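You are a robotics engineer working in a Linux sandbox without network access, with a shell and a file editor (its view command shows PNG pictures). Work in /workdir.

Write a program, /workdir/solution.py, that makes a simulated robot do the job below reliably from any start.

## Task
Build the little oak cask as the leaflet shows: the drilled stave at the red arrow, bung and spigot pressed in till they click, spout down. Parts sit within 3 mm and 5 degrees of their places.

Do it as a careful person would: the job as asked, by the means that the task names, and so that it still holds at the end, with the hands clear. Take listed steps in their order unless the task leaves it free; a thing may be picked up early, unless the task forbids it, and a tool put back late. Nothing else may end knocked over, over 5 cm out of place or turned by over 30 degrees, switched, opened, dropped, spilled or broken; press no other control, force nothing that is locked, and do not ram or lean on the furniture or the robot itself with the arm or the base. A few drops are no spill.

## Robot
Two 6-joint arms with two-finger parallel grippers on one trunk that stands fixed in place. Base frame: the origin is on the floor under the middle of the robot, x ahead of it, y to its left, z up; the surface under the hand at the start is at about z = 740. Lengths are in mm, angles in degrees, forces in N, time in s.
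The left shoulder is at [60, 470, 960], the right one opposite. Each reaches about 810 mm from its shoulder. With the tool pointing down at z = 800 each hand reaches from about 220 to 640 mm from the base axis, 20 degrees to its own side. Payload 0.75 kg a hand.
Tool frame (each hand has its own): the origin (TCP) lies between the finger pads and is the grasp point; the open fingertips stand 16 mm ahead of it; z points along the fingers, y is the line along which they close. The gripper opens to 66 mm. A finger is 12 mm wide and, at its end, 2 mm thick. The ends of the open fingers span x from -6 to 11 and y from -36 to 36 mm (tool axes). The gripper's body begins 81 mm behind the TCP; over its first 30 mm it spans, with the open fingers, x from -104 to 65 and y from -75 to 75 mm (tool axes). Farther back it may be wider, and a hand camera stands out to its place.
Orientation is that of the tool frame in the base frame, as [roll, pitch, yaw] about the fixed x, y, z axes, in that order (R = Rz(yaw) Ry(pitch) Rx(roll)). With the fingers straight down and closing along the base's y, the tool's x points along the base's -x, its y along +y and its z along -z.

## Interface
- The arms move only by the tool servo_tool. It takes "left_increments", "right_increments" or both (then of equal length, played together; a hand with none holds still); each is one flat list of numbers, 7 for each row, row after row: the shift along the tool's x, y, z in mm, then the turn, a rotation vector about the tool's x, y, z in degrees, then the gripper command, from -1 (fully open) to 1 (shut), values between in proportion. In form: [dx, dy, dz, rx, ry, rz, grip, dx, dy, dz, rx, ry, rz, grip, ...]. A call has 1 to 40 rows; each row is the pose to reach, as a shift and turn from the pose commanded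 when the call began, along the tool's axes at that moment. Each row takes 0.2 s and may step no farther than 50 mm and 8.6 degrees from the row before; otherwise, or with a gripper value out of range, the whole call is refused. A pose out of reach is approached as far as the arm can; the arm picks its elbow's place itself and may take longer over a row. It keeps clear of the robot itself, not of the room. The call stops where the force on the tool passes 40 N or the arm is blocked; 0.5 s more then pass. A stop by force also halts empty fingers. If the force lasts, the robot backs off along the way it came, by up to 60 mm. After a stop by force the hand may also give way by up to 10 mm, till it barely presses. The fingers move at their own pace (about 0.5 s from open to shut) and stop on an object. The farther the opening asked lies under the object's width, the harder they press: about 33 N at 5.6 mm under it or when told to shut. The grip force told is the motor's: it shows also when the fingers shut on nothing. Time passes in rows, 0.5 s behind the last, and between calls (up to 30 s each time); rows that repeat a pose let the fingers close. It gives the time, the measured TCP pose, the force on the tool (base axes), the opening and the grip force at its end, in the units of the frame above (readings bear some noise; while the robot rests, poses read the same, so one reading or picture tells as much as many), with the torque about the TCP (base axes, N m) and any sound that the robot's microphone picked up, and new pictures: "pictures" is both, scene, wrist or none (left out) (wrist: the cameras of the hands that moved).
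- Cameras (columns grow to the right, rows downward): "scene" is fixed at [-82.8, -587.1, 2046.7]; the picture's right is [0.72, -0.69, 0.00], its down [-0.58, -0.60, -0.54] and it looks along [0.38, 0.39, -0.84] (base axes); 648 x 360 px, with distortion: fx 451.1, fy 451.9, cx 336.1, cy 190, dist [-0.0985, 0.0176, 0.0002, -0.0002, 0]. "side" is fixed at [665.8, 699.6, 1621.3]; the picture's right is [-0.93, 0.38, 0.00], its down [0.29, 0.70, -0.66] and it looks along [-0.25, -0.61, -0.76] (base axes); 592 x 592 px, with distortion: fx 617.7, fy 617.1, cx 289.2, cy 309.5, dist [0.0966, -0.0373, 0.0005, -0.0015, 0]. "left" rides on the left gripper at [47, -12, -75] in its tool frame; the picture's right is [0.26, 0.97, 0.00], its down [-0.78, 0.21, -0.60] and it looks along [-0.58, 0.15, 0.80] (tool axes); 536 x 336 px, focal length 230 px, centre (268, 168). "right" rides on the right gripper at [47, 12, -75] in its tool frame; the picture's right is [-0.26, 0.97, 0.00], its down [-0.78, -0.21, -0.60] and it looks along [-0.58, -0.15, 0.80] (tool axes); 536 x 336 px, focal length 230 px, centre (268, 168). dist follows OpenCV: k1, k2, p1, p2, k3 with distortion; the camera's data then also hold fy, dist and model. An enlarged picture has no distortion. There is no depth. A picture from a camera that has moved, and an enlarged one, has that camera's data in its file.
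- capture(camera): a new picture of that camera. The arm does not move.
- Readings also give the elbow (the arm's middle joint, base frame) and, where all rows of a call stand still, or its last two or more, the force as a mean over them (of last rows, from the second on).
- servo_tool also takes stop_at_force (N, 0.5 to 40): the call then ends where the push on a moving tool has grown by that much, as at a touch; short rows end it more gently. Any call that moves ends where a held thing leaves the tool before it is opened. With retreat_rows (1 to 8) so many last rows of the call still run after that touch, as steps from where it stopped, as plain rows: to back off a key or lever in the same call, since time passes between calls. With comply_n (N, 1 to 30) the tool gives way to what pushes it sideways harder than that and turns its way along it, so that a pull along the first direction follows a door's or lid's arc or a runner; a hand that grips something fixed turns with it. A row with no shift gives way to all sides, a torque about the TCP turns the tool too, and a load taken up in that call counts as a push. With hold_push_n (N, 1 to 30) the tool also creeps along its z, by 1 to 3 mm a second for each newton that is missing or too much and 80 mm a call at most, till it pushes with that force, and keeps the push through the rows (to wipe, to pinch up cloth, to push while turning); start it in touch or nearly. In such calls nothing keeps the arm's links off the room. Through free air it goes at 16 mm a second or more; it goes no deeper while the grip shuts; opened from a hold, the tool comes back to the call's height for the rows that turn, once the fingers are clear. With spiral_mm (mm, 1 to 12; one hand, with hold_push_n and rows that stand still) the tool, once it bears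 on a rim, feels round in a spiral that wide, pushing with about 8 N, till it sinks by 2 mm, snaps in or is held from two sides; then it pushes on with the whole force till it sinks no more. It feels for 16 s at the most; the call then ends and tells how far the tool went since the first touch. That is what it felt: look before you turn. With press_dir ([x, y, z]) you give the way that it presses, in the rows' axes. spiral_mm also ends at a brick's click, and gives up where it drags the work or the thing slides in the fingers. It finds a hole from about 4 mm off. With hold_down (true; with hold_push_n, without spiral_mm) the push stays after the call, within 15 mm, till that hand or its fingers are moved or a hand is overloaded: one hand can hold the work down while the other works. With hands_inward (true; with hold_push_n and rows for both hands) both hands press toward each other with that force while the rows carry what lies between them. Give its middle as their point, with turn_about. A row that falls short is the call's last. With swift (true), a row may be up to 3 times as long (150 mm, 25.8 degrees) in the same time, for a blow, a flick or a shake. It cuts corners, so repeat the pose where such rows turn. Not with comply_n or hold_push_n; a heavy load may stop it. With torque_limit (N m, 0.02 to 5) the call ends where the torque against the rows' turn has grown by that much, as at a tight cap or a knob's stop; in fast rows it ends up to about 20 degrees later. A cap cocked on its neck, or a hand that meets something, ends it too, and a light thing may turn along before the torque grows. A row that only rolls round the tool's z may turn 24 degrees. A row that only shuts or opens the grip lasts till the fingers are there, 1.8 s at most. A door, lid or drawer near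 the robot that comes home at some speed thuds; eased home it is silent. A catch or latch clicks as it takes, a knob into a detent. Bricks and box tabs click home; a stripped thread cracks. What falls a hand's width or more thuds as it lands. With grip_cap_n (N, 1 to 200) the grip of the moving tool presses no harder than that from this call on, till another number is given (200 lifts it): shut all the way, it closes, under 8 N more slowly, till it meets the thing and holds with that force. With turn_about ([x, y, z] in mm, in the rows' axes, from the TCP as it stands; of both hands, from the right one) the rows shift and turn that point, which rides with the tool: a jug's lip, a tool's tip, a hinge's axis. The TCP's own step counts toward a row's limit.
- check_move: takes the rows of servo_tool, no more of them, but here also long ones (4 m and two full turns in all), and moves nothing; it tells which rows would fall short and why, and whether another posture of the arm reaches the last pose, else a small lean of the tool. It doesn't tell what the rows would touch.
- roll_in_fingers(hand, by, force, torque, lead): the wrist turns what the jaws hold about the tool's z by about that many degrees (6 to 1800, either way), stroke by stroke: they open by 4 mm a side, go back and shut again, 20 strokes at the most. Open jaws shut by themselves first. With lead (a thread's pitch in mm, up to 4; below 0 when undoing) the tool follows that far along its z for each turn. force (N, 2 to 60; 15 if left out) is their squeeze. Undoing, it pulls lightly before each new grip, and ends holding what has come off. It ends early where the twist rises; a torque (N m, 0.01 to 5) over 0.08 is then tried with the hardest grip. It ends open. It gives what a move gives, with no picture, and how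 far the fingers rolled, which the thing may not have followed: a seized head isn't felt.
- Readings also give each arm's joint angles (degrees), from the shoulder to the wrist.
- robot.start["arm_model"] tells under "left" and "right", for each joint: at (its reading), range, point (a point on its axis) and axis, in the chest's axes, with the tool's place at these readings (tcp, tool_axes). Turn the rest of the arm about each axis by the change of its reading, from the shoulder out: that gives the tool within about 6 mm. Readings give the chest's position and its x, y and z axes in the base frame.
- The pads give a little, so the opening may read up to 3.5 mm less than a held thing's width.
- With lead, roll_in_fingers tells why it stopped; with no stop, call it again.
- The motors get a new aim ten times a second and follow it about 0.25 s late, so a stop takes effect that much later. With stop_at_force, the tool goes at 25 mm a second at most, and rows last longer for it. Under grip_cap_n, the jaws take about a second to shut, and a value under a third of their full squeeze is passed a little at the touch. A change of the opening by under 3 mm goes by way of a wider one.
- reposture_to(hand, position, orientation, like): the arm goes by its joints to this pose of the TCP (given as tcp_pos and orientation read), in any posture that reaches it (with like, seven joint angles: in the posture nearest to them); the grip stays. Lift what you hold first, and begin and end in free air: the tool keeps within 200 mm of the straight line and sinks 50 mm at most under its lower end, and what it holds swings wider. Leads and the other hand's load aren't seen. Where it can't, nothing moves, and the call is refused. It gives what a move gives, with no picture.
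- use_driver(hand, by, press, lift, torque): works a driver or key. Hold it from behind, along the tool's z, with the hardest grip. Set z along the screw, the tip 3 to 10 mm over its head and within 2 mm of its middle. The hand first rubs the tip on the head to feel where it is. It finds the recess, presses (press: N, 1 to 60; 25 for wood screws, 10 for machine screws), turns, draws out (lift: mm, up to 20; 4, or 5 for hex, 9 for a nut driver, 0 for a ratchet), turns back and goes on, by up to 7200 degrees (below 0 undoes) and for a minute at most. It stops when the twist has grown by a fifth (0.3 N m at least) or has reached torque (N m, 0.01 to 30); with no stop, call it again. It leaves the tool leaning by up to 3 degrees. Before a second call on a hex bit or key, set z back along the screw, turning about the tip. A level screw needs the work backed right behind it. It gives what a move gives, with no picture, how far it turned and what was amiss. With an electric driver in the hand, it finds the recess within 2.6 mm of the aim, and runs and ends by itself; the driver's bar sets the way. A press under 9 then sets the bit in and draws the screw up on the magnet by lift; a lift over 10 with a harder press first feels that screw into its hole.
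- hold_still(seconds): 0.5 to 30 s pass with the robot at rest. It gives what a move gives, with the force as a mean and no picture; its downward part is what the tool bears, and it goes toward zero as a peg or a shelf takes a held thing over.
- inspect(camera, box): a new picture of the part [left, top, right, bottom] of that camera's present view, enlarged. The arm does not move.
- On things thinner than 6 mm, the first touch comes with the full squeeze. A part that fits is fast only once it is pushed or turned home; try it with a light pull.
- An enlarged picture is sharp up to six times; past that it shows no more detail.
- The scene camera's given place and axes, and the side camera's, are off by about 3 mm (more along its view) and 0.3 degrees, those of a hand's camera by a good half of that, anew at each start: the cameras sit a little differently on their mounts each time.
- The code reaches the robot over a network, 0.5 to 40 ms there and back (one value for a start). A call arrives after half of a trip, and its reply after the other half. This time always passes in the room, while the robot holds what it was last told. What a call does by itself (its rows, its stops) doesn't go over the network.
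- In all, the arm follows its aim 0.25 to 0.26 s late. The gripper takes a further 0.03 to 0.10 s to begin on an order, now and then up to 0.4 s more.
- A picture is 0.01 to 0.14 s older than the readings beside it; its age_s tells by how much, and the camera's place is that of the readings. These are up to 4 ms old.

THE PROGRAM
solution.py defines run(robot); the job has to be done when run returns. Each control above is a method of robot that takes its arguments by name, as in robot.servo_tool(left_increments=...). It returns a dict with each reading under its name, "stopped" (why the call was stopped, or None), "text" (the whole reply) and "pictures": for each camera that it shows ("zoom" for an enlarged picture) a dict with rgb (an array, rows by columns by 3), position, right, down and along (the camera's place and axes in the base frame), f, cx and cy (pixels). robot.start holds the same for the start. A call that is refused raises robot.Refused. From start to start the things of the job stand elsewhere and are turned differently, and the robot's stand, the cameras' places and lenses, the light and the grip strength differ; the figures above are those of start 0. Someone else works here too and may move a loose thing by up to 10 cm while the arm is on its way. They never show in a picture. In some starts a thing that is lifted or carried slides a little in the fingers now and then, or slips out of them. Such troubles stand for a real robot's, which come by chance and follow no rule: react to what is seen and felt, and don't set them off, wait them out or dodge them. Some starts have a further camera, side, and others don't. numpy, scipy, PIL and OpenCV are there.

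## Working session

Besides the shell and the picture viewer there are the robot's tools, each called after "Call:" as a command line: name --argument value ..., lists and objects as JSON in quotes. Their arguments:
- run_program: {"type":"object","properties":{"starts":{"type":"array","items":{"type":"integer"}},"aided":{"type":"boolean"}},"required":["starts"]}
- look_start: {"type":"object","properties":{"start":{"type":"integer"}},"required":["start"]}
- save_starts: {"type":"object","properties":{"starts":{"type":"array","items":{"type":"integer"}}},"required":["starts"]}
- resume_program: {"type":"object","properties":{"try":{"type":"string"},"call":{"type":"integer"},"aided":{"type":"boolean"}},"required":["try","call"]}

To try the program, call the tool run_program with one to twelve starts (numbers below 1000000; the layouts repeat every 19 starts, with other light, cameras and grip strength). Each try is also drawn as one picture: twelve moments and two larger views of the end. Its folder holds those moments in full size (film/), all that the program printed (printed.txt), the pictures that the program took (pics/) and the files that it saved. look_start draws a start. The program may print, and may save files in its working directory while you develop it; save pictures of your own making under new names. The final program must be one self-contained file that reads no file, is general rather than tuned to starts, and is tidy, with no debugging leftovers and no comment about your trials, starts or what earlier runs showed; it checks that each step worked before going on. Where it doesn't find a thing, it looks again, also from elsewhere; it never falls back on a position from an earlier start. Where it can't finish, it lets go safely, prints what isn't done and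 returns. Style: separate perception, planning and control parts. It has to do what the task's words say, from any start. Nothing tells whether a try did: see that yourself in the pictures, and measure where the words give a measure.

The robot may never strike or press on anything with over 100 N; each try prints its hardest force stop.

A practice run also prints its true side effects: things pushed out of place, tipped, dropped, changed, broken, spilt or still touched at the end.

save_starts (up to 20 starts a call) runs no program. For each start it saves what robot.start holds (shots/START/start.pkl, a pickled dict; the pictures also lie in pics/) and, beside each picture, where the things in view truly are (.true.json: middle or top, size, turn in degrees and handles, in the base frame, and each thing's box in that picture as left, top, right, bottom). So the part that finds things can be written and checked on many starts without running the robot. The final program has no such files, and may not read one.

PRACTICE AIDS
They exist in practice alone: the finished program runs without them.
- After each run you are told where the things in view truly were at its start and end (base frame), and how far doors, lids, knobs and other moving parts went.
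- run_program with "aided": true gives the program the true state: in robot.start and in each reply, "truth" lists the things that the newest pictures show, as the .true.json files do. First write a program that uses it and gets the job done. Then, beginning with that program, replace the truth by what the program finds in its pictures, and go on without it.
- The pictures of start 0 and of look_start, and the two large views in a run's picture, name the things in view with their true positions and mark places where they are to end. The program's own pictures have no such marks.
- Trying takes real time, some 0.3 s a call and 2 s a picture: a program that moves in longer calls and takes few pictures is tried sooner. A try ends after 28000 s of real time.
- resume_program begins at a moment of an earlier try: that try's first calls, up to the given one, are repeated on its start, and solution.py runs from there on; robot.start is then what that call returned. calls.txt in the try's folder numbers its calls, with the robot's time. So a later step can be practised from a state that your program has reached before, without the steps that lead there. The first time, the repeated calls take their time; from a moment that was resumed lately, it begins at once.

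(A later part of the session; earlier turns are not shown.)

```bash
cd /workdir && cat src/c_kit.py src/h_control.py
```

```text
# ======================================================================================
# The shapes of the kit and of the robot.
# ======================================================================================

# The kit's own frame has its origin in the middle of the base, just under the slots' chamfers.
BASE_TOP, MAT_LEVEL, TABLE_LEVEL, TABLE_EDGE = 0.7, -39.3, -49.3, -239.7
SLOT_RADIUS, TAP_SLOT = 52.6, 180
STAVE_HEIGHT, TENON_LENGTH, STAVE_INSIDE = 150, 14, -7.1
STAVE_STEPS = ((62.8, 0, 17), (60.2, 17, 73), (57.6, 73, 123.3), (55, 123.3, 150))
TAP_HOLE = np.array([7.6, 0, 54.6])
RACK_SLOTS = np.array([[x, 244.5 + 54 * k, -21.8] for x in (-69.9, 35.2) for k in range(-2, 3)])
STICK_HOLDER, SPIGOT_REST = np.array([-160, 243, -36.0]), np.array([-134.4, 0, -10.1])


def kit_shapes():
    """The kit as the cameras see it; the base, racks and holders alone; the mat and the table alone."""
    slot = rectangle(3.75, 9.25, 0) + SLOT_RADIUS * X
    marks = [(apply(turn(36 * k * Z), slot), Z) for k in range(10)]
    marks += [(circle(9.4, 0, 16), Z), (np.array([[-62, 0, 0], [-72, 9.5, 0], [-72, -9.5, 0]]), Z),
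              (rectangle(154.2, 409.7, MAT_LEVEL) - 45.5 * X, Z), (circle(8.8, -17.8, 16) + [-160, 187.1, 0], Z)]
    solids = [lathe([(71.9, 0), (71.9, -19.8)], 20, 9), box(-79.6, 79.6, -79.6, 79.6, MAT_LEVEL, -19.8),
              box(-180, -140, 165.2, 265, MAT_LEVEL, -17.8), box(-159.3, -135.5, -11.8, 11.8, MAT_LEVEL, -17.8)]
    solids += [box(x - 17.9, x + 17.9, 109.4, 378.9, MAT_LEVEL, -21.8) for x in set(RACK_SLOTS[:, 0])]
    marks += [(rectangle(4, 9.7, 0) + slot, Z) for slot in RACK_SLOTS]
    marks += [(np.array([[TABLE_EDGE, y, TABLE_LEVEL] for y in (-440, 440)]), np.array([Z, -Z]))]
    blocks = [box(-199.7, 108.7, -409.7, 409.7, TABLE_LEVEL, MAT_LEVEL),
              box(TABLE_EDGE, 600, -900, 900, TABLE_LEVEL - 40, TABLE_LEVEL)]
    return Shape(solids, marks, blocks, 4), Shape(blocks=solids), Shape(blocks=blocks)


def leaflet_shape():
    """An A3 sheet that leans back on its stand; the origin is the middle of its lower edge."""
    sheet = apply(turn(30 * Y), box(0, 2, -210, 210, 0, 297))
    stand = np.vstack([apply(turn(30 * Y), box(4, 5, -190, 190, 10, 200)), box(10, 190, -200, 200, 0, 1)])
    return Shape([sheet], blocks=[stand], spacing=10)


def tap_hole_marks():
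    return [(apply(pose([x, 0, TAP_HOLE[2]], rot(90 * Y)), circle(radius, 0, 14)), np.sign(x) * X)
            for x, radius in ((STAVE_INSIDE, 5.5), (TAP_HOLE[0], 5.1), (TAP_HOLE[0], 9.5))]


def stave_shape(marks=()):
    """x points out of the cask and z up; the origin is in the shoulder, over the tenon."""
    solids = [box(-3.5, 3.5, -9, 9, -TENON_LENGTH, 0)]
    for radius, low, high in STAVE_STEPS:
        section = np.vstack([radius * heading(np.linspace(-17.4, 17.4, 7)) - SLOT_RADIUS * X,
                             [[STAVE_INSIDE, -14.2, 0], [STAVE_INSIDE, 14.2, 0]]])
        solids.append(np.vstack([section + low * Z, section + high * Z]))
    middle = np.array([[0, y, z] for y in (-7, 7) for z in (10, 35, 80, 110, 140)])
    return Shape(solids, marks, bulk=[np.vstack(solids[1:]), solids[0]],
                 patches=[(middle + STAVE_INSIDE * X, -X, -0.5), (middle + 5 * X, X, 0.3)])


def stick_shape():
    """The origin is in the foot; the top end has no grooves."""
    return Shape([lathe([(8.6, 0), (8.6, 120)], 20)], spacing=2.5,
                 patches=[(circle(8.6, z, 6), circle(1, 0, 6), -0.4) for z in range(25, 120, 20)])


def hoop_shape(radius, height, wall=2.1):
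    """The origin is in the middle of the lower rim."""
    pieces = [np.array([r * heading(15.0 * (k + j)) + z * Z for r in (radius - wall + 0.5, radius - 0.1)
                        for j in (0, 1) for z in (0, height)]) for k in range(24)]
    outward = circle(1, 0, 60, 3)
    rims = [(circle(radius, height, 60), Z), (circle(radius - wall, height, 60), Z),
            (circle(radius, 0, 60), outward), (circle(radius - wall, 0, 60), -outward)]
    return Shape(marks=rims, blocks=pieces, spacing=7, bulk=[np.vstack(pieces[k:k + 2]) for k in range(0, 24, 2)])


def lid_shape():
    """The origin is in the underside of the rim."""
    return Shape([lathe([(43, -8), (43, 0)], 32), lathe([(55.2, 0), (55.2, 7.3)], 40),
                  lathe([(20, 7.3), (20, 23)])], [(circle(8.9, 23, 16), Z)], patches=[(circle(42, 7.3, 12), Z, 0.4)])


def bung_shape():
    """The origin is in the underside of the head."""
    return Shape([lathe([(6.9, -15), (8.5, -12.2), (8.5, 0)], 20),
                  lathe([(13.9, 0), (13.9, 11.7), (12.2, 14.1)])], spacing=2,
                 patches=[(circle(6, 14.1, 4), Z, -0.3), (circle(13.9, 6, 8), circle(1, 0, 8), -0.3),
                          (circle(8.5, -9, 8), circle(1, 0, 8), 0.3)])


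def spigot_shape():
    """The plug points along x from the origin; the spout points down."""
    body, handle = (-39.3, 0, -7.6, 7.6, -7.6, 7.6), (-32.2, -6.8, -2.8, 2.8, 13.3, 21.9)
    round_parts = [apply(turn(90 * Y), lathe([(4.8, 0), (4.8, 9.8), (3.6, 13.2)], 16)),
                   lathe([(4.9, -7.4), (3.85, -24)], 16) - 30.7 * X, lathe([(3.3, 7), (3.3, 14)], 16) - 19.6 * X]
    return Shape([rounded_box(1.3, *body), rounded_box(1, *handle), *round_parts], spacing=2,
                 bulk=[box(*body), box(*handle), *round_parts[:2]])


def finger_solid(side, *sections):
    """A piece of a finger in the tool's frame, from cross-sections (z, least x, most x, least y, most y)."""
    return np.array([(x, side * y, z) for z, x0, x1, y0, y1 in sections for x in (x0, x1) for y in (y0, y1)])


def finger_shape(side):
    tip, knuckle = (15.5, -1, 8.8, 0, 1.8), (-42, -22.5, 26, 3.5, 26)
    return Shape(blocks=[finger_solid(side, tip, (0, -6.8, 13.4, 0, 8.3), knuckle),
                         finger_solid(side, knuckle, (-56, -28, 30, 4.5, 30), (-81, -18, 22, 4, 40))])


def open_fingers_shape():
    """The edges by which a hand's camera finds its own place on the hand."""
    def both(*sections):
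        return [finger_solid(side, *sections) + side * FULL_OPENING / 2 * Y for side in (1, -1)]

    knuckle, window = (-40, -11, 22.3, 0, 17), np.array([[4.5, 0, -5.1], [14.1, 0, -40], [-2.2, 0, -40]])
    return Shape(both((15.5, -1, 8.8, 0, 1.8), knuckle),
                 [(window + side * FULL_OPENING / 2 * Y, -side * Y) for side in (1, -1)],
                 both(knuckle, (-52, -14, 31, 0, 23), (-81, -14, 31, 0, 36)), 1.5)


FULL_OPENING = 66.0
PAD, FINGERTIPS = np.array([2.5, 0, 6]), box(-1, 8.8, -1.8, 1.8, 15.5, 15.5)
KIT, FIXTURES, FLOOR = kit_shapes()
WALLS = Shape(blocks=[box(-900, 600, -760, -715, -100, 1000), box(545, 600, -760, 900, -100, 1000)])
LEAFLET, OPEN_FINGERS = leaflet_shape(), open_fingers_shape()
STAVE, TAP_STAVE, STICK = stave_shape(), stave_shape(tap_hole_marks()), stick_shape()
TAP_HOLE_ONLY = Shape(marks=tap_hole_marks(), blocks=[box(-6, 6, -9, 9, 45, 64)])
HOOPS = {"iron hoop": hoop_shape(62.8, 20), "steel hoop": hoop_shape(60.3, 16), "brass hoop": hoop_shape(57.8, 16)}
LID, BUNG, SPIGOT = lid_shape(), bung_shape(), spigot_shape()
# What is left of a part without the end that goes into a hole.
CORES = {STAVE: Shape(blocks=[STAVE.bulk[0].corners]), STICK: Shape(blocks=[lathe([(8.6, 21), (8.6, 120)])]),
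         BUNG: Shape(blocks=[BUNG.solids[1].corners]), SPIGOT: Shape(blocks=[SPIGOT.bulk[0].corners])}
FINGERS = {side: finger_shape(side) for side in (1, -1)}
RAIL = np.vstack([box(-19, 22, -76, 76, -110, -77), box(-36, 30, -15, 15, -110, -77)])
BRACKET = np.array([[x, y, z] for y in (-24, 24) for x, z in ((-30, -110), (-104, -91), (-117, -120), (-108, -145), (-30, -145))])
PALM = Shape(blocks=[RAIL, box(-30, 32, -40, 40, -150, -110), BRACKET,
                     box(30, 63, -24, 24, -95, -65), box(-30, 30, -32, 32, -225, -150)])
LIMB = Shape(blocks=[box(-32, 32, -32, 32, -20, 320)])
STAND = Body("stand", Shape(blocks=[box(-300, 170, -600, 600, 770, 835), box(0, 120, 410, 530, 835, 1000),
                                    box(0, 120, -530, -410, 835, 1000)]), np.eye(4))


# ======================================================================================
# Control: moving the soft arms, working the grippers and taking pictures.
# ======================================================================================

FRICTION_LAG = np.array([0.26, 0.75, 0.42, 0.2, 0.17, 0.27])
JOINT_STIFFNESS = np.array([0.85, 2.6, 2.2, 1.1, 0.64, 0.15])  # N m per degree
LEAST_STEP = np.array([0.5, 0.7, 0.7, 0.55, 0.55, 0.6])
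SHUT = 0.0


class Lag:
    """A Kalman filter, for each joint, of how far its aim has to lead it: for its load and for its friction."""

    def __init__(self):
        self.state = np.c_[np.zeros(6), FRICTION_LAG]
        self.spread = np.array([np.diag([0.3, 0.25 * size]) ** 2 for size in FRICTION_LAG])

    def lead(self, ways):
        return self.state[:, 0] + ways * self.state[:, 1]

    def learn(self, lead, steps):
        """Take in the lead that is left after these steps; only joints that ran at the end tell anything."""
        travel = min(np.abs(steps.sum(0)[:5]).max(), 40)
        self.spread[:, 0, 0] += 0.05 ** 2 + (travel * np.array([0.001, 0.012, 0.008, 0.012, 0.008, 0.003])) ** 2
        slopes = np.c_[np.ones(6), np.sign(steps[-1])]
        along = (self.spread @ slopes[..., None])[..., 0]
        gain = along / (dot(slopes, along) + 0.17 ** 2)[:, None] * (np.abs(steps[-1]) > 0.4)[:, None]
        self.state += gain * np.clip(lead - dot(slopes, self.state), -1, 1)[:, None]
        self.spread -= gain[:, :, None] * along[:, None, :]


class Setback(Exception):
    """A step didn't work; the work can go on from a new look at things."""


class Lost(Setback):
    def __init__(self, thing, what="isn't where it was"):
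        super().__init__(f"the {thing.name} {what}")
        self.thing = thing


class Driver:
    """Plays joint paths as servo rows, leading each joint by the lag that friction gives it."""

    def __init__(self, robot, world):
        self.robot, self.world, self.reply = robot, world, robot.start
        self.aim = dict(world.joints)
        self.lag = {hand: Lag() for hand in HANDS}
        self.opening = {hand: FULL_OPENING for hand in HANDS}
        self.aim_is_known = {hand: False for hand in HANDS}
        self.clicks = 0

    def _listen(self, reply):
        sounds = reply["text"].partition("heard:")[2].partition("\n")[0]
        self.clicks += "snap" in sounds or "click" in sounds
        return reply

    def _take(self, reply):
        self.reply = self._listen(reply)
        self.world.read(reply)

    def _lose_aim(self, hand):
        self.aim[hand], self.aim_is_known[hand] = self.world.joints[hand], False

    def _check_hold(self):
        for thing in self.world.things:
            if thing.holder and self.opening[thing.holder] == SHUT and (
                    f"({thing.holder} hand): the held thing left" in (self.reply["stopped"] or "")
                    or (self.world.opening[thing.holder] < 3 and thing.name not in HOOPS)):
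                self.world.put(thing, thing.pose, doubt(5, 5))
                raise Lost(thing, "has slipped out")

    def regain_aim(self, hand):
        """In free air, set the commanded pose to the present one, so that it is known again."""
        if not self.aim_is_known[hand]:
            joints = self.world.joints[hand]
            try:
                self._take(self.robot.reposture_to(hand=hand, position=list(self.reply[hand + "_tcp_pos"]),
                                                   orientation=list(self.reply[hand + "_orientation"])))
                self.aim[hand], self.aim_is_known[hand] = joints, True
            except self.robot.Refused:
                pass

    def _play(self, hand, aims, most_lag=np.inf):
        """Send commanded postures as rows. Returns whether all of them ran, with no joint left far behind."""
        for part in np.array_split(aims, (len(aims) + 39) // 40):
            rows = inv(forward(hand, self.aim[hand])[0]) @ forward(hand, part)[0]
            grip = np.full(len(rows), 1 - 2 * self.opening[hand] / FULL_OPENING)
            increments = np.c_[rows[:, :3, 3], rotvec(rows), grip].ravel().tolist()
            self._take(self.robot.servo_tool(**{hand + "_increments": increments}))
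            self.aim[hand] = part[-1]
            stopped = (self.reply["stopped"] or "commanded pose is now" in self.reply["text"]
                       or np.abs(part[-1] - self.world.joints[hand]).max() > most_lag)
            if stopped:
                self._lose_aim(hand)
            self._check_hold()
            if stopped:
                return False
        return True

    def _in_rows(self, hand, path, leads, pace):
        """The aims, row by row, for a path: before each leg the aim takes its lead, then it goes pace mm a row."""
        joints = self.world.joints[hand]
        stops = np.c_[np.repeat([joints, *path], 2, 0)[:-1], np.repeat([self.aim[hand] - joints, *leads], 2, 0)[1:]]
        fine = np.vstack([stops[:1], *[np.linspace(a, b, 30)[1:] for a, b in zip(stops, stops[1:])]])
        tools = forward(hand, fine[:, :6])[0]
        mm, degrees = gap(tools[:-1], tools[1:])
        effort = np.max([mm / pace, degrees / min(7.2, pace / 3),
                         (np.abs(np.diff(fine, axis=0)) / np.repeat([11, 0.9], 6)).max(1)], 0)
        done = np.r_[0, np.cumsum(effort + 1e-9)]
        marks = np.linspace(0, done[-1], int(done[-1]) + 2)[1:]
        if pace > 6:
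            marks = np.r_[marks[:-1], done[-1] - marks[0] * np.array([0.45, 0.15, 0])]
        rows = np.column_stack([np.interp(marks, done, column) for column in fine.T])
        return rows[:, :6] + rows[:, 6:]

    def follow(self, hand, path, pace=38.0, opening=None, in_touch=False):
        """Lead the readings through these postures. Returns whether the move ran to its end."""
        if opening is not None:
            self.opening[hand] = opening
        path, lag = np.atleast_2d(path), self.lag[hand]
        steps = np.diff(np.vstack([self.world.joints[hand], path]), axis=0)
        ways = np.clip(steps / np.minimum(0.15, 0.1 * np.abs(steps).max(1, keepdims=True) + 1e-6), -1, 1)
        finished = self._play(hand, self._in_rows(hand, path, lag.lead(ways), pace), np.inf if in_touch else 6)
        if finished and not in_touch:
            lag.learn(self.aim[hand] - self.world.joints[hand], steps)
        return finished

    def grip(self, hand, opening):
        self.opening[hand] = min(opening, FULL_OPENING)
        self._play(hand, np.array([self.aim[hand]] * 3))
        return self.world.opening[hand]

    def force(self, hand):
        return norm(np.array(self.reply[hand + "_force"]))

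    def _shift_aim(self, hand, aim, step):
        return self._play(hand, np.linspace(self.aim[hand], aim, int(np.abs(aim - self.aim[hand]).max() / step) + 3)[1:])

    def ease(self, hand):
        """Take the strain off an arm that has pressed on something."""
        self._shift_aim(hand, self.world.joints[hand] + self.lag[hand].lead(0), 1.2)

    def slopes(self, hand, point):
        """How a point that rides with the tool moves with each joint, in m per radian."""
        tools = self.world.reach(hand, self.world.joints[hand] + 0.01 * np.eye(6))[0]
        return np.degrees(apply(tools @ inv(self.world.tool(hand)), point) - point) / 10

    def give(self, hand, point, force):
        """How many degrees each joint gives under a force at a point that rides with the tool."""
        return self.slopes(hand, point) @ force / JOINT_STIFFNESS

    def lean(self, hand, tool, point, force):
        """Aim beyond a pose by just as much as makes a point of the hand push with this force when it is there."""
        aim = self.world.posture(hand, tool) + self.give(hand, point, force)
        ways = np.clip((aim - self.world.joints[hand]) / 0.15, -1, 1)
        return self._shift_aim(hand, aim + self.lag[hand].lead(ways), 0.55)

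    def outlook(self, camera):
        """A stand-in view that tells where things would appear in the camera's picture."""
        return self.world.view(camera, self.robot.start["pictures"][camera])

    def picture(self, camera, around=None):
        """A new view; with points to look around, an enlarged one of their surroundings."""
        if around is None:
            return self.world.view(camera, self._listen(self.robot.capture(camera=camera))["pictures"][camera])
        whole = self.outlook(camera)
        pixels = whole.project(around)
        low, high = pixels.min(0), pixels.max(0)
        half = whole.size / 2 * np.clip(((high - low + 8) / whole.size).max(), 1 / 6, 1)
        middle = np.clip((low + high) / 2, half, whole.size - half)
        frame_box = np.r_[middle - half, middle + half].astype(int).tolist()
        return self.world.view(camera, self._listen(self.robot.inspect(camera=camera, box=frame_box))["pictures"]["zoom"])


class Mover(Driver):
    """Moves that keep clear of what the world knows."""

    def __init__(self, robot, planner):
        super().__init__(robot, planner.world)
        self.planner = planner

    def go(self, hand, joints, opening=None):
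        """Travel to a posture; the other arm makes way if it has to and is free."""
        widest = None if opening is None else max(opening, self.world.opening[hand])
        route = self.planner.route(hand, joints, widest)
        if route is None and not self.world.held_by(OTHER[hand]):
            way_out = self.planner.route(OTHER[hand], REST[OTHER[hand]])
            if way_out is not None:
                self.travel(OTHER[hand], way_out)
                route = self.planner.route(hand, joints, widest)
        if route is None:
            raise Setback(f"no way for the {hand} arm")
        self.travel(hand, route, opening)

    def travel(self, hand, route, opening=None):
        if not self.follow(hand, route, opening=opening):
            raise Setback(f"the {hand} arm was stopped on its way")
        if not self.aim_is_known[hand]:
            self.regain_aim(hand)
            self.follow(hand, route[-1])

    def go_to(self, hand, tool, opening=None):
        joints = self.world.posture(hand, tool)
        if room_to_move(joints) < -3:
            raise Setback(f"a pose is out of the {hand} arm's reach")
        self.go(hand, joints, opening)

    def park(self, hand):
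        if np.abs(self.world.joints[hand] - REST[hand]).max() > 2:
            self.go(hand, REST[hand])

    def make_room(self, hand, *tools):
        """Park the other arm if it would be near this one at any of these poses."""
        joints = self.world.posture(hand, np.array(tools))
        if self.planner.arm_clearance(hand, joints, self.planner.other_arm(hand), FULL_OPENING).min() < FAR:
            self.park(OTHER[hand])

    def slide(self, hand, *tools, pace=12.0, **options):
        """Lead the tool straight through these poses."""
        path = self.planner.line(hand, tools)
        if path is None:
            raise Setback(f"the {hand} arm can't follow a line")
        if not self.follow(hand, path, pace, **options):
            raise Setback(f"the {hand} hand was stopped")

    def back_off(self, hand, way):
        """Draw the hand away along a vector, as far as the arm can follow it."""
        for share in (1, 0.6, 0.3):
            path = self.planner.line(hand, [pose(share * way) @ self.world.tool(hand)])
            if path is not None:
                return self.follow(hand, path, 10, in_touch=True)
        return False

    def land(self, hand, start, tool):
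        """Come to a pose from about a start, with every joint running: one that is to move just a little sticks."""
        world = self.world
        first, goal = world.posture(hand, np.array([start, tool]))
        ways = np.where(np.abs(goal - first) > 0.15, np.sign(goal - first), list(itertools.product((1, -1), repeat=6)))
        firsts = goal - ways * np.maximum(np.abs(goal - first), LEAST_STEP)
        points = np.vstack([FINGERTIPS, *[apply(inv(world.tool(hand)) @ thing.pose, thing.shape.corners)
                                          for thing in world.held_by(hand)]])
        stray = norm(apply(world.reach(hand, firsts)[0], points) - apply(start, points)).max(1)
        if not self.follow(hand, [firsts[stray.argmin()], goal], 4.5):
            raise Setback(f"the {hand} hand was stopped")
```

```bash
cd /workdir && cat src/i_eyes.py; cat dev/rec.py
```

```text
# ======================================================================================
# Looking: choosing pictures, and keeping the world up to date with them.
# ======================================================================================

# Zones of the table, as their corners in the kit's frame.
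LEFT_ZONE, RIGHT_ZONE = np.array([[-235, 70], [235, 530]]), np.array([[-215, -440], [150, -80]])
HOLDER_ZONE, MIDDLE_ZONE = np.array([[-240, 110], [-100, 250]]), np.array([[-240, -140], [190, 140]])
REST_ZONE = np.array([[-200, -55], [-95, 55]])
WIDE_ZONES = (MIDDLE_ZONE, np.array([[-240, 0], [280, 600]]), np.array([[-240, -560], [280, 0]]))
USUAL_ZONES = {"stave": LEFT_ZONE, "tap stave": LEFT_ZONE, "stick": HOLDER_ZONE, "bung": HOLDER_ZONE,
               "spigot": REST_ZONE, "lid": RIGHT_ZONE, **dict.fromkeys(HOOPS, RIGHT_ZONE)}
HOMES = {"stick": pose(STICK_HOLDER), "bung": pose([-160, 187.1, -17.8]), "spigot": pose(SPIGOT_REST)}
LEAST_SCORES = {"stick": 20, "bung": 12, "spigot": 15, "lid": 40, **dict.fromkeys(HOOPS, 40)}
# The least score, share and lead of a fit that is believed.
AS_EXPECTED, CLEARLY, BEYOND_DOUBT = (2.0, 0.45, 0.0), (8.0, 0.45, 1.5), (12.0, 0.5, 2.0)
# How far from a part, and how steeply from above, a hand's camera looks at it.
CLOSE_UP = (170, 280), (10, 85)


def within(zone, point):
    return ((point[:2] > zone[0]) & (point[:2] < zone[1])).all()


def spots_on(thing, centre=None, reach=60, most=24):
    """Some edge points of a thing: all over it, or near a point."""
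    points = apply(thing.pose, thing.shape.points)
    if centre is not None:
        away = norm(points - centre)
        points = points[away < max(reach, away.min() + 15)]
    return points[::len(points) // most + 1]


def hand_near(point):
    return "left" if point[1] > 0 else "right"


def first_finds(studies, count):
    """The first so many views that showed a thing, allowing for two that didn't."""
    return list(itertools.islice(filter(None, itertools.islice(studies, count + 2)), count))


class Eyes:
    def __init__(self, mover):
        self.mover, self.planner, self.world = mover, mover.planner, mover.world
        self.fixed = [name for name in FIXED_CAMERAS if name in self.world.mounts]

    def look(self, camera, things=(), around=None, **search):
        """Take a picture and measure the kit and these things. Returns the view and all that was found."""
        view = self.mover.picture(camera, around)
        found = [self.world.kit] if self.world.measure(camera, view, self.world.kit, enough=(30, 0.52)) else []
        return view, found + [thing for thing in things if self.world.measure(camera, view, thing, **search)]

    def look_closely(self, camera, things, spots, **search):
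        """The same with an enlarged picture of the spots; no picture is taken if the camera can't show them."""
        outlook = self.mover.outlook(camera)
        shown = spots[outlook.shows(spots, self.world.things)]
        if len(shown) < 3 or (camera in HANDS and norm(shown - outlook.eye).min() > 400):
            return None, []
        return self.look(camera, things, np.vstack([shown, ball(shown.mean(0), 55)]), **search)

    def find_near(self, camera, view, thing, leeway):
        """Seek a thing in a view, farther from its supposed place than its doubt allows."""
        self.world.loosen(thing, leeway)
        fit = self.world.measure(camera, view, thing, BEYOND_DOUBT, samples=5000)
        if not fit:
            self.world.loosen(thing, -leeway)
        return fit

    def _move_to_see(self, hand, spots, known, distances, elevations, avoid):
        world, planner = self.world, self.planner
        opening = world.opening[hand] if world.held_by(hand) else FULL_OPENING
        scenery = [thing for thing in world.things if thing.holder != hand] + world.arm(OTHER[hand])
        for _ in range(4):
            found = planner.viewpoint(hand, spots, known, scenery, planner.surroundings(hand) + list(avoid),
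                                      distances, elevations, opening)
            route = planner.route(hand, found[0], opening) if found and found[1] > 0 else None
            if route is not None:
                self.mover.travel(hand, route, None if world.held_by(hand) else opening)
                return True
        return False

    def tour(self, hand, spots, distances, elevations, avoid=()):
        """Bring a hand's camera to one viewpoint after another, each adding most to what is known of the spots."""
        known = np.tile(0.1 * np.eye(3), (len(spots), 1, 1))
        while self._move_to_see(hand, spots, known, distances, elevations, avoid):
            outlook = self.mover.outlook(hand)
            known += bearing_information(outlook.eye, spots) * outlook.shows(spots, self.world.things)[:, None, None]
            yield

    def studies(self, thing, hand, spots, hosts=(), avoid=()):
        """Measure a thing from ever new viewpoints; yields each view in the kit's frame, or None if it isn't found."""
        leeway = doubt(4, 5)
        for _ in self.tour(hand, spots, *CLOSE_UP, avoid):
            whole, found = self.look(hand, [thing], sure=CLEARLY)
            if thing not in found and self.find_near(hand, whole, thing, leeway):
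                found.append(thing)
            close, also = self.look_closely(hand, [*hosts, thing], spots, sure=AS_EXPECTED if thing in found else CLEARLY)
            if thing in found + also:
                yield (close or whole).seen_from(self.world.kit.pose)
            else:
                leeway = doubt(8, 12)
                yield None

    def watch(self, thing, seat, spots, hosts=()):
        """Measure a held part in one camera after another, till its tip's place is well known.

        Returns whether any camera found it.
        """
        seen = False
        for camera in (OTHER[thing.holder], *reversed(self.fixed), thing.holder):
            seen |= thing in self.look_closely(camera, [*hosts, thing], spots)[1]
            if seen and self.world.doubt_between(thing, seat.tip, seat.host) < 0.4:
                break
        return seen

    def find_in_hand(self, thing):
        """Measure how a part sits in the hand; if need be, hold it up in the middle. Returns whether it was found."""
        hand = thing.holder

        def is_found():
            return (thing in self.look(hand, [thing], sure=CLEARLY, samples=5000)[1]
                    or bool(first_finds(self.studies(thing, OTHER[hand], spots_on(thing)), 1)))

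        if is_found():
            return True
        self.mover.park(OTHER[hand])
        self.mover.go(hand, SHOWING[hand])
        return is_found()

    def others_on_kit(self, thing):
        back = inv(self.world.kit.pose)
        return [other.moved(back) for other in self.world.things if other is not thing]

    def check_ends(self, thing, views):
        """Turn a part over or end for end if the views, in the kit's frame, show it so. Returns whether they do."""
        world, shape, others, fits = self.world, thing.shape, self.others_on_kit(thing), []
        if shape not in LOOK_ALIKES or not views:
            return False
        for at in world.on_kit(thing.pose) @ LOOK_ALIKES[shape]:
            fit = locate(views, Body("", shape, at), doubt(3, 3), others, 2, 400)
            fits.append(replace(fit, score=fit.score + shade_score(views, Body("", shape, fit.pose), others)))
        best = max(fits, key=lambda fit: fit.score)
        if best.score < 1.05 * fits[0].score + 4:
            return False
        world.put(thing, world.kit.pose @ best.pose, doubt(2, 2), thing.holder)
        return True

    def _views_at_hand(self, spots, cameras):
        looks = [self.look_closely(camera, (), spots) for camera in cameras]
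        return [view.seen_from(self.world.kit.pose) for view, found in looks if found]

    def _views_around(self, spots, count):
        return [view for hand in HANDS for _ in itertools.islice(self.tour(hand, spots, (200, 300), (10, 70)), count)
                for view in self._views_at_hand(spots, [hand])]

    def _fit_in_seat(self, seat, views):
        """The best pose, in the kit's frame, for a part that is in its seat or caught on its way there."""
        others, shape = self.others_on_kit(seat.thing), seat.thing.shape
        lever = self.world.on_kit(seat.at(0))[:3, :3] @ (shape.centre - seat.tip)
        spread = doubt([1.5, 1.5, 3], [3, 3, 1]) if seat.has_play else hinged(doubt(1.8, 3), lever)
        fits = []
        for height in seat.perches:
            fits.append(locate(views, Body("", shape, self.world.on_kit(seat.at(height))), spread, others, 2, 600))
            if fits[0].share > 0.6 and fits[0].score > 45:
                break
        return max(fits, key=lambda fit: fit.score)

    def examine(self, seat):
        """Measure the part that has been let go at a seat; with more views unless it is plainly home."""
        thing, world = seat.thing, self.world
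        spots = np.vstack([spots_on(Body("", thing.shape, seat.at(height))) for height in (0, seat.perches[-1])])
        views = self._views_at_hand(spots, (*HANDS, *self.fixed))
        fit = self._fit_in_seat(seat, views)
        if len(views) < 2 or fit.share < 0.5 or not seat.is_home(world.kit.pose @ fit.pose):
            fit = self._fit_in_seat(seat, views + self._views_around(spots, 1))
        if fit.share < 0.35:
            raise Lost(thing)
        world.put(thing, world.kit.pose @ fit.pose, fit.spread + doubt(0.3, 0.3))

    def review(self, seats):
        """Those of the filled seats whose parts now seem to be out of place."""
        spots = np.vstack([spots_on(seat.thing, most=8) for seat in seats])
        views = self._views_around(spots, 2) + self._views_at_hand(spots, self.fixed)
        fits = [self._fit_in_seat(seat, views) for seat in seats]
        return [seat for seat, fit in zip(seats, fits)
                if fit.in_sight > 40 and (fit.share < 0.35 or not seat.is_home(self.world.kit.pose @ fit.pose, 0.8))]


class Scout:
    """Finds the kit and the parts whose places aren't known."""

    def __init__(self, eyes):
        self.eyes, self.mover, self.planner, self.world = eyes, eyes.mover, eyes.planner, eyes.world
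        self.searches = Counter()

    def get_bearings(self):
        """Find the kit and the leaflet, and learn how each arm differs from its readings."""
        world, mover = self.world, self.mover
        for hand in HANDS:
            world.measure_fingers(hand, mover.picture(hand))
            mover.regain_aim(hand)
            mover.follow(hand, REST[hand])
        table = apply(IN_FRONT, box(-240, 330, -450, 450, TABLE_LEVEL, 10))
        views = [(camera, mover.picture(camera, table)) for camera in self.eyes.fixed]
        if not [1 for camera, view in views if world.measure(camera, view, world.kit, samples=8000)]:
            raise Setback("the kit isn't to be seen")
        if not world.named("leaflet"):
            leaflet = world.add("leaflet", LEAFLET, world.kit.pose @ pose([190, 0, TABLE_LEVEL]),
                                doubt([20, 35, 2], [0.3, 1.5, 9]))
            world.measure(*views[0], leaflet)
        base = spots_on(world.kit, world.kit.pose[:3, 3], 120)
        for hand in HANDS:
            found = 0
            for _ in itertools.islice(self.eyes.tour(hand, base, (270, 360), (45, 85)), 5):
                view = mover.picture(hand)
                world.measure_fingers(hand, view)
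                found += bool(world.measure(hand, view, world.kit, (30, 0.4, 5), samples=5000))
                if found == 2:
                    break
            mover.park(hand)
        return True

    def _gather_views(self, zone, count):
        """Views of a zone from several sides, in the kit's frame."""
        world, eyes = self.world, self.eyes
        hand = hand_near(apply(world.kit.pose, np.r_[zone.mean(0), 0]))
        self.mover.park(OTHER[hand])
        spots = np.stack(np.meshgrid(*np.linspace(*zone, 9).T), -1).reshape(-1, 2)
        spots = apply(world.kit.pose, np.c_[spots, floor_heights(spots) + 30])
        around, views = spots if np.ptp(zone, axis=0).max() < 200 else None, []
        for _ in itertools.islice(eyes.tour(hand, spots, (240, 380), (50, 88)), count + 2):
            view, found = eyes.look(hand, around=around)
            views += [view.seen_from(world.kit.pose)] if found else []
            if len(views) == count:
                break
        self.mover.park(hand)
        return views + [eyes.look(camera, around=spots)[0].seen_from(world.kit.pose) for camera in eyes.fixed]

    def lacking(self, name):
        """How many parts of this name are nowhere in the world; the tap stave counts as a stave."""
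        if "stave" in name:
            return 10 - len(self.world.named("stave") + self.world.named("tap stave"))
        return 1 - len(self.world.named(name))

    def _check_known(self, zone, views):
        """Correct or forget the loose parts in a zone. Returns all that is known, in the kit's frame."""
        world = self.world
        bodies = {thing: thing.moved(inv(world.kit.pose)) for thing in world.things}
        for thing, body in list(bodies.items()):
            if thing.name in KINDS and not thing.seated and within(zone, body.centre):
                fit = refine(views, body, doubt(2, 2), [other for other in bodies.values() if other is not body])
                if fit.share >= 0.42:
                    body.pose = fit.pose
                    world.put(thing, world.kit.pose @ fit.pose, fit.spread + doubt(1, 1))
                elif fit.in_sight > 20:
                    world.forget(thing)
                    del bodies[thing]
        return bodies.values()

    def take_stock(self, zone, names, count, last_places=()):
        """Look over a zone: check the loose parts known there, and seek the lacking ones of these names."""
        world, views = self.world, self._gather_views(zone, count)
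        search = Search(views, self._check_known(zone, views))

        def add(name, fit):
            thing = world.add(name, KINDS[name].shape, world.kit.pose @ fit.pose, fit.spread + doubt(1, 1))
            if name == "stave":
                thing.drilled = drilled_score(views, fit.pose, search.known)
            else:
                search.explain(Body(name, thing.shape, fit.pose))

        for name in [name for name in HOMES if name in names and self.lacking(name)]:
            fit = search.fit(KINDS[name].shape, HOMES[name])
            if fit.score > LEAST_SCORES[name] and fit.share > 0.5:
                add(name, fit)
        if any("stave" in name for name in names) and self.lacking("stave"):
            for fit in search.staves(self.lacking("stave")):
                add("stave", fit)
        for name in [name for name in names if name in LEAST_SCORES and self.lacking(name)]:
            shape = KINDS[name].shape
            nearby = [locate(views, Body(name, shape, at), doubt(10, 10), search.known, samples=6000).pose
                      for at in last_places] + ([HOMES[name]] if name in HOMES else [])
            fits = [search.fit(shape, at) for at in (*nearby, *search.resting(shape, KINDS[name].rests, zone))]
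            if name in HOOPS:
                fits = [fit for fit in fits if hoop_metal(views, Body(name, shape, fit.pose), search.known) == name]
            best = max(fits, key=lambda fit: fit.score, default=None)
            if best and best.score > LEAST_SCORES[name]:
                add(name, best)

    def survey(self):
        """The first look over the whole table."""
        self.take_stock(RIGHT_ZONE, ["lid", *HOOPS], 4)
        self.take_stock(LEFT_ZONE, ["stick", "stave"], 8)
        self.planner.unseen_height = 12
        self.take_stock(HOLDER_ZONE, ["stick", "bung"], 3)
        self.take_stock(REST_ZONE, ["spigot"], 2)
        return True

    def seek(self, name):
        """Look for a part where it usually is; when asked again, in one wider zone after another."""
        zones = (USUAL_ZONES[name], *WIDE_ZONES)
        self.searches[name] += 1
        self.take_stock(zones[(self.searches[name] - 1) % len(zones)], [name], 6)

    def seek_around(self, thing):
        """Give up what was known of a part, and look for it around its last place."""
        at = self.world.on_kit(thing.pose)
        self.world.forget(thing)
        zone = np.clip(apply(at, thing.shape.centre)[:2] + [[-150], [150]], *WORK_SPACE[:, :2])
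        self.take_stock(zone, [thing.name], 5, [at])

    def find_tap_stave(self):
        """Look closely at the staves, the likeliest first, till one shows the tap hole."""
        eyes = self.eyes
        for thing in sorted(self.world.named("stave"), key=lambda thing: -thing.drilled):
            views = first_finds(eyes.studies(thing, hand_near(thing.centre), spots_on(thing, apply(thing.pose, TAP_HOLE))), 2)
            eyes.check_ends(thing, views)
            thing.drilled = drilled_score(views, self.world.on_kit(thing.pose), [thing.moved(inv(self.world.kit.pose)),
                                                                                 *eyes.others_on_kit(thing)])
            if thing.drilled > 5:
                thing.name, thing.shape = "tap stave", TAP_STAVE
                return


# ---- development only: logging, recording and checkpoints
import os,pickle,time,glob,json,traceback,resource,builtins
CFG=json.load(open('/workdir/dev/cfg.json'))
np.set_printoptions(precision=2,suppress=True,linewidth=200)
_S=dict(n=0,calls=0,clock=0,depth=0);_LOG=open('log.txt','a');_MOV=open('moves.txt','a')
def log(*a): builtins.print(f"{_S['calls']:4d} {_S['clock']:6.1f} {time.process_time():5.0f} "+' '*_S['depth'],*a,file=_LOG,flush=True)
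def print(*a): log('PRINT',*a)
_SEEN=Counter();_RT=Counter();_RN=Counter()
class Proxy:
    def __init__(s,r,start): s.r,s.start,s.Refused=r,start,r.Refused
    def __getattr__(s,k):
        def f(**kw):
            _S['calls']+=1;t0=time.time();o=getattr(s.r,k)(**kw);_RT[k]+=time.time()-t0;_RN[k]+=1;_S['clock']=o.get('clock',_S['clock'])
            if o.get('stopped'):log('STOPPED',k,o['stopped'])
            if 1:
                for l in o['text'].split('\n'):
                    if l.strip() and (k not in('capture','inspect') or 'heard' in l) and not l.startswith(('clock','left_','right_','chest')):
                        key=''.join(c for c in l if c.isalpha())[:60];_SEEN[key]+=1
                        if _SEEN[key]<3 or any(x in l for x in('sound','heard','click','thud')):log('TEXT',l[:260])
            return o
        return f
def _short(a):
    if isinstance(a,Body):return f"{a.name}@{apply(inv(_J.world.kit.pose),a.centre).round()}"
    if isinstance(a,Grip):return f"G({a.hand},w{a.width:.0f},o{a.opening:.0f},c{a.cost:.1f},f{a.family},p{apply(a.pose,PAD).round()},y{a.pose[:3,1].round(2)},z{a.pose[:3,2].round(2)})"
    if isinstance(a,Placing):return f"P(c{a.cost:.1f},s{a.short},o{a.opening:.0f})"
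    if isinstance(a,Seat):return f"S({azimuth(a.goal[:3,3]):.0f})"
    if isinstance(a,(str,int,float)):return str(a)
    return '.'
def trace(cls,*names):
    for name in names:
        def wrap(f,name=name):
            def g(self,*a,**k):
                log(name,*map(_short,a));_S['depth']+=1
                try:return f(self,*a,**k)
                finally:_S['depth']-=1
            return g
        if hasattr(cls,name):setattr(cls,name,wrap(getattr(cls,name)))
trace(Hands,'take','pass_on','push','lay_down');trace(Eyes,'examine','review','find_in_hand');trace(Scout,'take_stock','find_tap_stave');trace(Job,'recover','check_on','dislodge');trace(Insertion,'hover','ease_home','press_home')
_ii=Insertion.__init__
def _init(self,*a):log('insertion',*map(_short,a[1:]),_short(_J.hands.grip_on(a[1])));_ii(self,*a)
Insertion.__init__=_init
_pic=Driver.picture
def _picture(self,camera,around=None):
    _flush();v=_pic(self,camera,around);_S['n']+=1;_S['view']=(self.world,camera,v,_S['n'],[]);return v
Driver.picture=_picture
def _flush():
    if _S.get('view'):
        w,name,v,n,notes=_S.pop('view')
        log(f'v{n} {name} f{v.focal:.0f}',*notes)
        if CFG.get('save',1):
            d=dict(name=name,rgb=cv2.imencode('.jpg',v.rgb,[1,96])[1],f=v.focal,c=v.middle+.5,pose=_S.pop('vpose',v.pose),occ=[(b.name,'palm' if b.shape is PALM else 'limb' if b.shape is LIMB else [k for k in FINGERS if FINGERS[k] is b.shape][0],b.pose) for b in v.occluders],things=_S.pop('things',None) or [(t.name,t.pose,t.holder) for t in w.things],tag='')
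            pickle.dump(d,open(f'v{n:03d}.pkl','wb'))
_loc=locate
def locate(*a,**k):
    _S['fit']=_loc(*a,**k);return _S['fit']
_meas=World._measure
def _measure(self,name,view,body,*a):
    before=inv(self.camera(name))@body.pose;r=_meas(self,name,view,body,*a);f=_S['fit']
    if _S.get('view'):
        d=body.shape.twist(before,inv(self.camera(name))@body.pose) if r else np.zeros(6)
        _S['view'][4].append(f"| {body.name[:5]} {'' if r else 'NO '}{f.score:.0f}/{f.share:.2f}/{f.lead:.0f}"+(f" d{norm(d[:3]):.1f},{norm(d[3:]):.1f}" if r else ''))
        _S['things']=[(t.name,t.pose,t.holder) for t in self.things]
    return r
World._measure=_measure
def _report(tag,thing,seat):
    _flush();rel=inv(seat.at(0))@thing.pose
    log(tag,np.array(seat.miss(thing.pose)),'tip',apply(rel,seat.tip)-seat.tip,'rot',rotvec(rel)[:2],'sd',round(_J.world.doubt_between(thing,seat.tip,seat.host),2))
_wa=Eyes.watch
def _watch(self,thing,seat,*a):
    _report('pre',thing,seat);r=_wa(self,thing,seat,*a);_report('miss' if r else 'miss UNSEEN',thing,seat);return r
Eyes.watch=_watch
_fis=Eyes._fit_in_seat
def _fit(self,seat,views):
    _flush();f=_fis(self,seat,views);log('miss fit',seat.name,len(views),'views',f'{f.score:.0f}/{f.share:.2f}/{f.in_sight:.0f}',np.array(seat.miss(self.world.kit.pose@f.pose)),'home' if seat.is_home(self.world.kit.pose@f.pose) else 'NOT HOME');return f
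Eyes._fit_in_seat=_fit
_le=Driver.lean
def _lean(self,hand,tool,point,force):
    r=_le(self,hand,tool,point,force);log('lean',hand,force.round(1),'F',self.reply[hand+'_force'],'off',(self.world.tool(hand)-tool)[:3,3],'ok' if r else 'CUT');return r
Driver.lean=_lean
_pl=Driver._play
def _play(self,hand,aims,*o):
    _flush();r=_pl(self,hand,aims,*o);R=self.reply
    builtins.print(json.dumps([_S['calls'],hand,self.aim_is_known[hand],*[np.round(x,3).tolist() for x in (self.aim[hand],self.world.joints[hand],R[hand+'_force'],R[hand+'_wrist_torque'],R[hand+'_gripper_width'])]]),file=_MOV,flush=True);return r
Driver._play=_play
_fo=Driver.follow
def _follow(self,hand,path,*a,**k):
    q0=self.world.joints[hand];r=_fo(self,hand,path,*a,**k);path=np.atleast_2d(path)
    builtins.print(json.dumps([_S['calls'],hand,np.round(q0,3).tolist(),np.round(path,3).tolist(),np.round(self.world.joints[hand],3).tolist(),np.round(self.world.joints[OTHER[hand]],3).tolist()]),file=_PAT,flush=True)
    if not r or np.abs(self.world.joints[hand]-path[-1]).max()>3:log('SHORT',hand,self.world.joints[hand]-path[-1],self.reply['text'].replace('\n',' ; ')[:420])
    return r
Driver.follow=_follow;_PAT=open('paths.txt','a')
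def cheat(eyes):
    w=eyes.world
    for n,p in pickle.load(open('/workdir/dev/cheat.pkl','rb'))[int(os.getcwd().split('start')[-1])%19]:w.add(n,KINDS[n].shape,w.kit.pose@p,doubt(2,2))
    eyes.planner.unseen_height=12;return True
if CFG.get('cheat'):Scout.survey=cheat
_gr=Driver.grip
def _grip(self,hand,opening):
    r=_gr(self,hand,opening);log('grip',hand,round(opening,1),'->',r,'F',self.reply[hand+'_force']);return r
Driver.grip=_grip
_add=World.add
def _a(self,name,*a):
    t=_add(self,name,*a);log('add',_short(t));return t
World.add=_a
_fg=World.forget
def _f(self,t):log('forget',_short(t));_fg(self,t)
World.forget=_f
_adv=Job.advance
def _advance(self,seat):
    _flush();w,m=self.world,self.mover
    ck=dict(S={k:_S[k] for k in('n','calls','clock')},w={k:v for k,v in vars(w).items() if k not in('things','kit')},things=[{k:v for k,v in vars(t).items() if k!='shape'} for t in w.things],
        m={k:v for k,v in vars(m).items() if k not in('robot','world','planner','reply','lag')},lag={h:vars(m.lag[h]) for h in HANDS},unseen=self.planner.unseen_height,
        seats=[(w.things.index(s.thing) if s.thing in w.things else None,s.has_clicked) for s in self.seats],tcp=[m.reply[h+'_tcp_pos'] for h in HANDS])
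    if not os.path.exists('start.pkl'):pickle.dump(m.robot.start,open('start.pkl','wb'))
    pickle.dump(ck,open(f"ck{_S['calls']:04d}.pkl",'wb'));log('== CK',seat.name,_short(seat),'seated',sum(t.seated for t in w.things))
    if sum(t.seated for t in w.things)>=CFG.get('stop',99) or time.time()-_T0>CFG.get('limit',1e9) or os.path.exists('STOP'):raise _Stop
    return _adv(self,seat)
Job.advance=_advance;_T0=time.time()
class _Stop(Exception):pass
def restore(J,ck):
    w=J.world;vars(w).update(ck['w']);vars(J.mover).update(ck['m']);J.planner.unseen_height=ck['unseen'];w.things=[]
    for h in ck.get('lag',()):vars(J.mover.lag[h]).update(ck['lag'][h])
    for d in ck['things']:
        t=w.kit if d['name']=='kit' else Thing(d['name'],LEAFLET if d['name']=='leaflet' else KINDS[d['name']].shape,0);vars(t).update(d);w.things.append(t)
    for s,(k,c) in zip(J.seats,ck['seats']):s.thing,s.has_clicked=None if k is None else w.things[k],c
    w.count_as_seated(w.kit,False)
def run(robot):
    global _J
    ck=None
    if CFG.get('resume'):
        ck=pickle.load(open(CFG['resume'],'rb'));start=pickle.load(open(os.path.dirname(CFG['resume'])+'/start.pkl','rb'))
    _J=J=Job(Proxy(robot,start if ck else robot.start))
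    if ck:
        restore(J,ck);_S.update(ck['S'])
        log('resumed',ck['tcp'],[robot.start.get(h+'_tcp_pos') for h in HANDS])
        if 'left_tcp_pos' in robot.start:J.mover._take(robot.start)
        if any(s.thing for s in J.stages[1]):J.stages=J.stages[1:]
    try:
        if CFG.get('exp'):exec(open(CFG['exp']).read(),globals());experiment(J)
        else:
            if ck or J.prepare():J.assemble()
            J.persist(J.withdraw)
    except _Stop:pass
    except Exception:log(traceback.format_exc());builtins.print('EXC',traceback.format_exc()[-300:])
    _flush();log('END',resource.getrusage(0).ru_maxrss//1024,'MB',round(time.time()-_T0),'s',{k:(_RN[k],round(_RT[k])) for k in _RT},os.cpu_count(),cv2.getNumThreads(),{k:v for k,v in os.environ.items() if 'THREADS' in k});builtins.print('seated',sum(t.seated for t in J.world.things),'cpu',round(time.process_time()))
```

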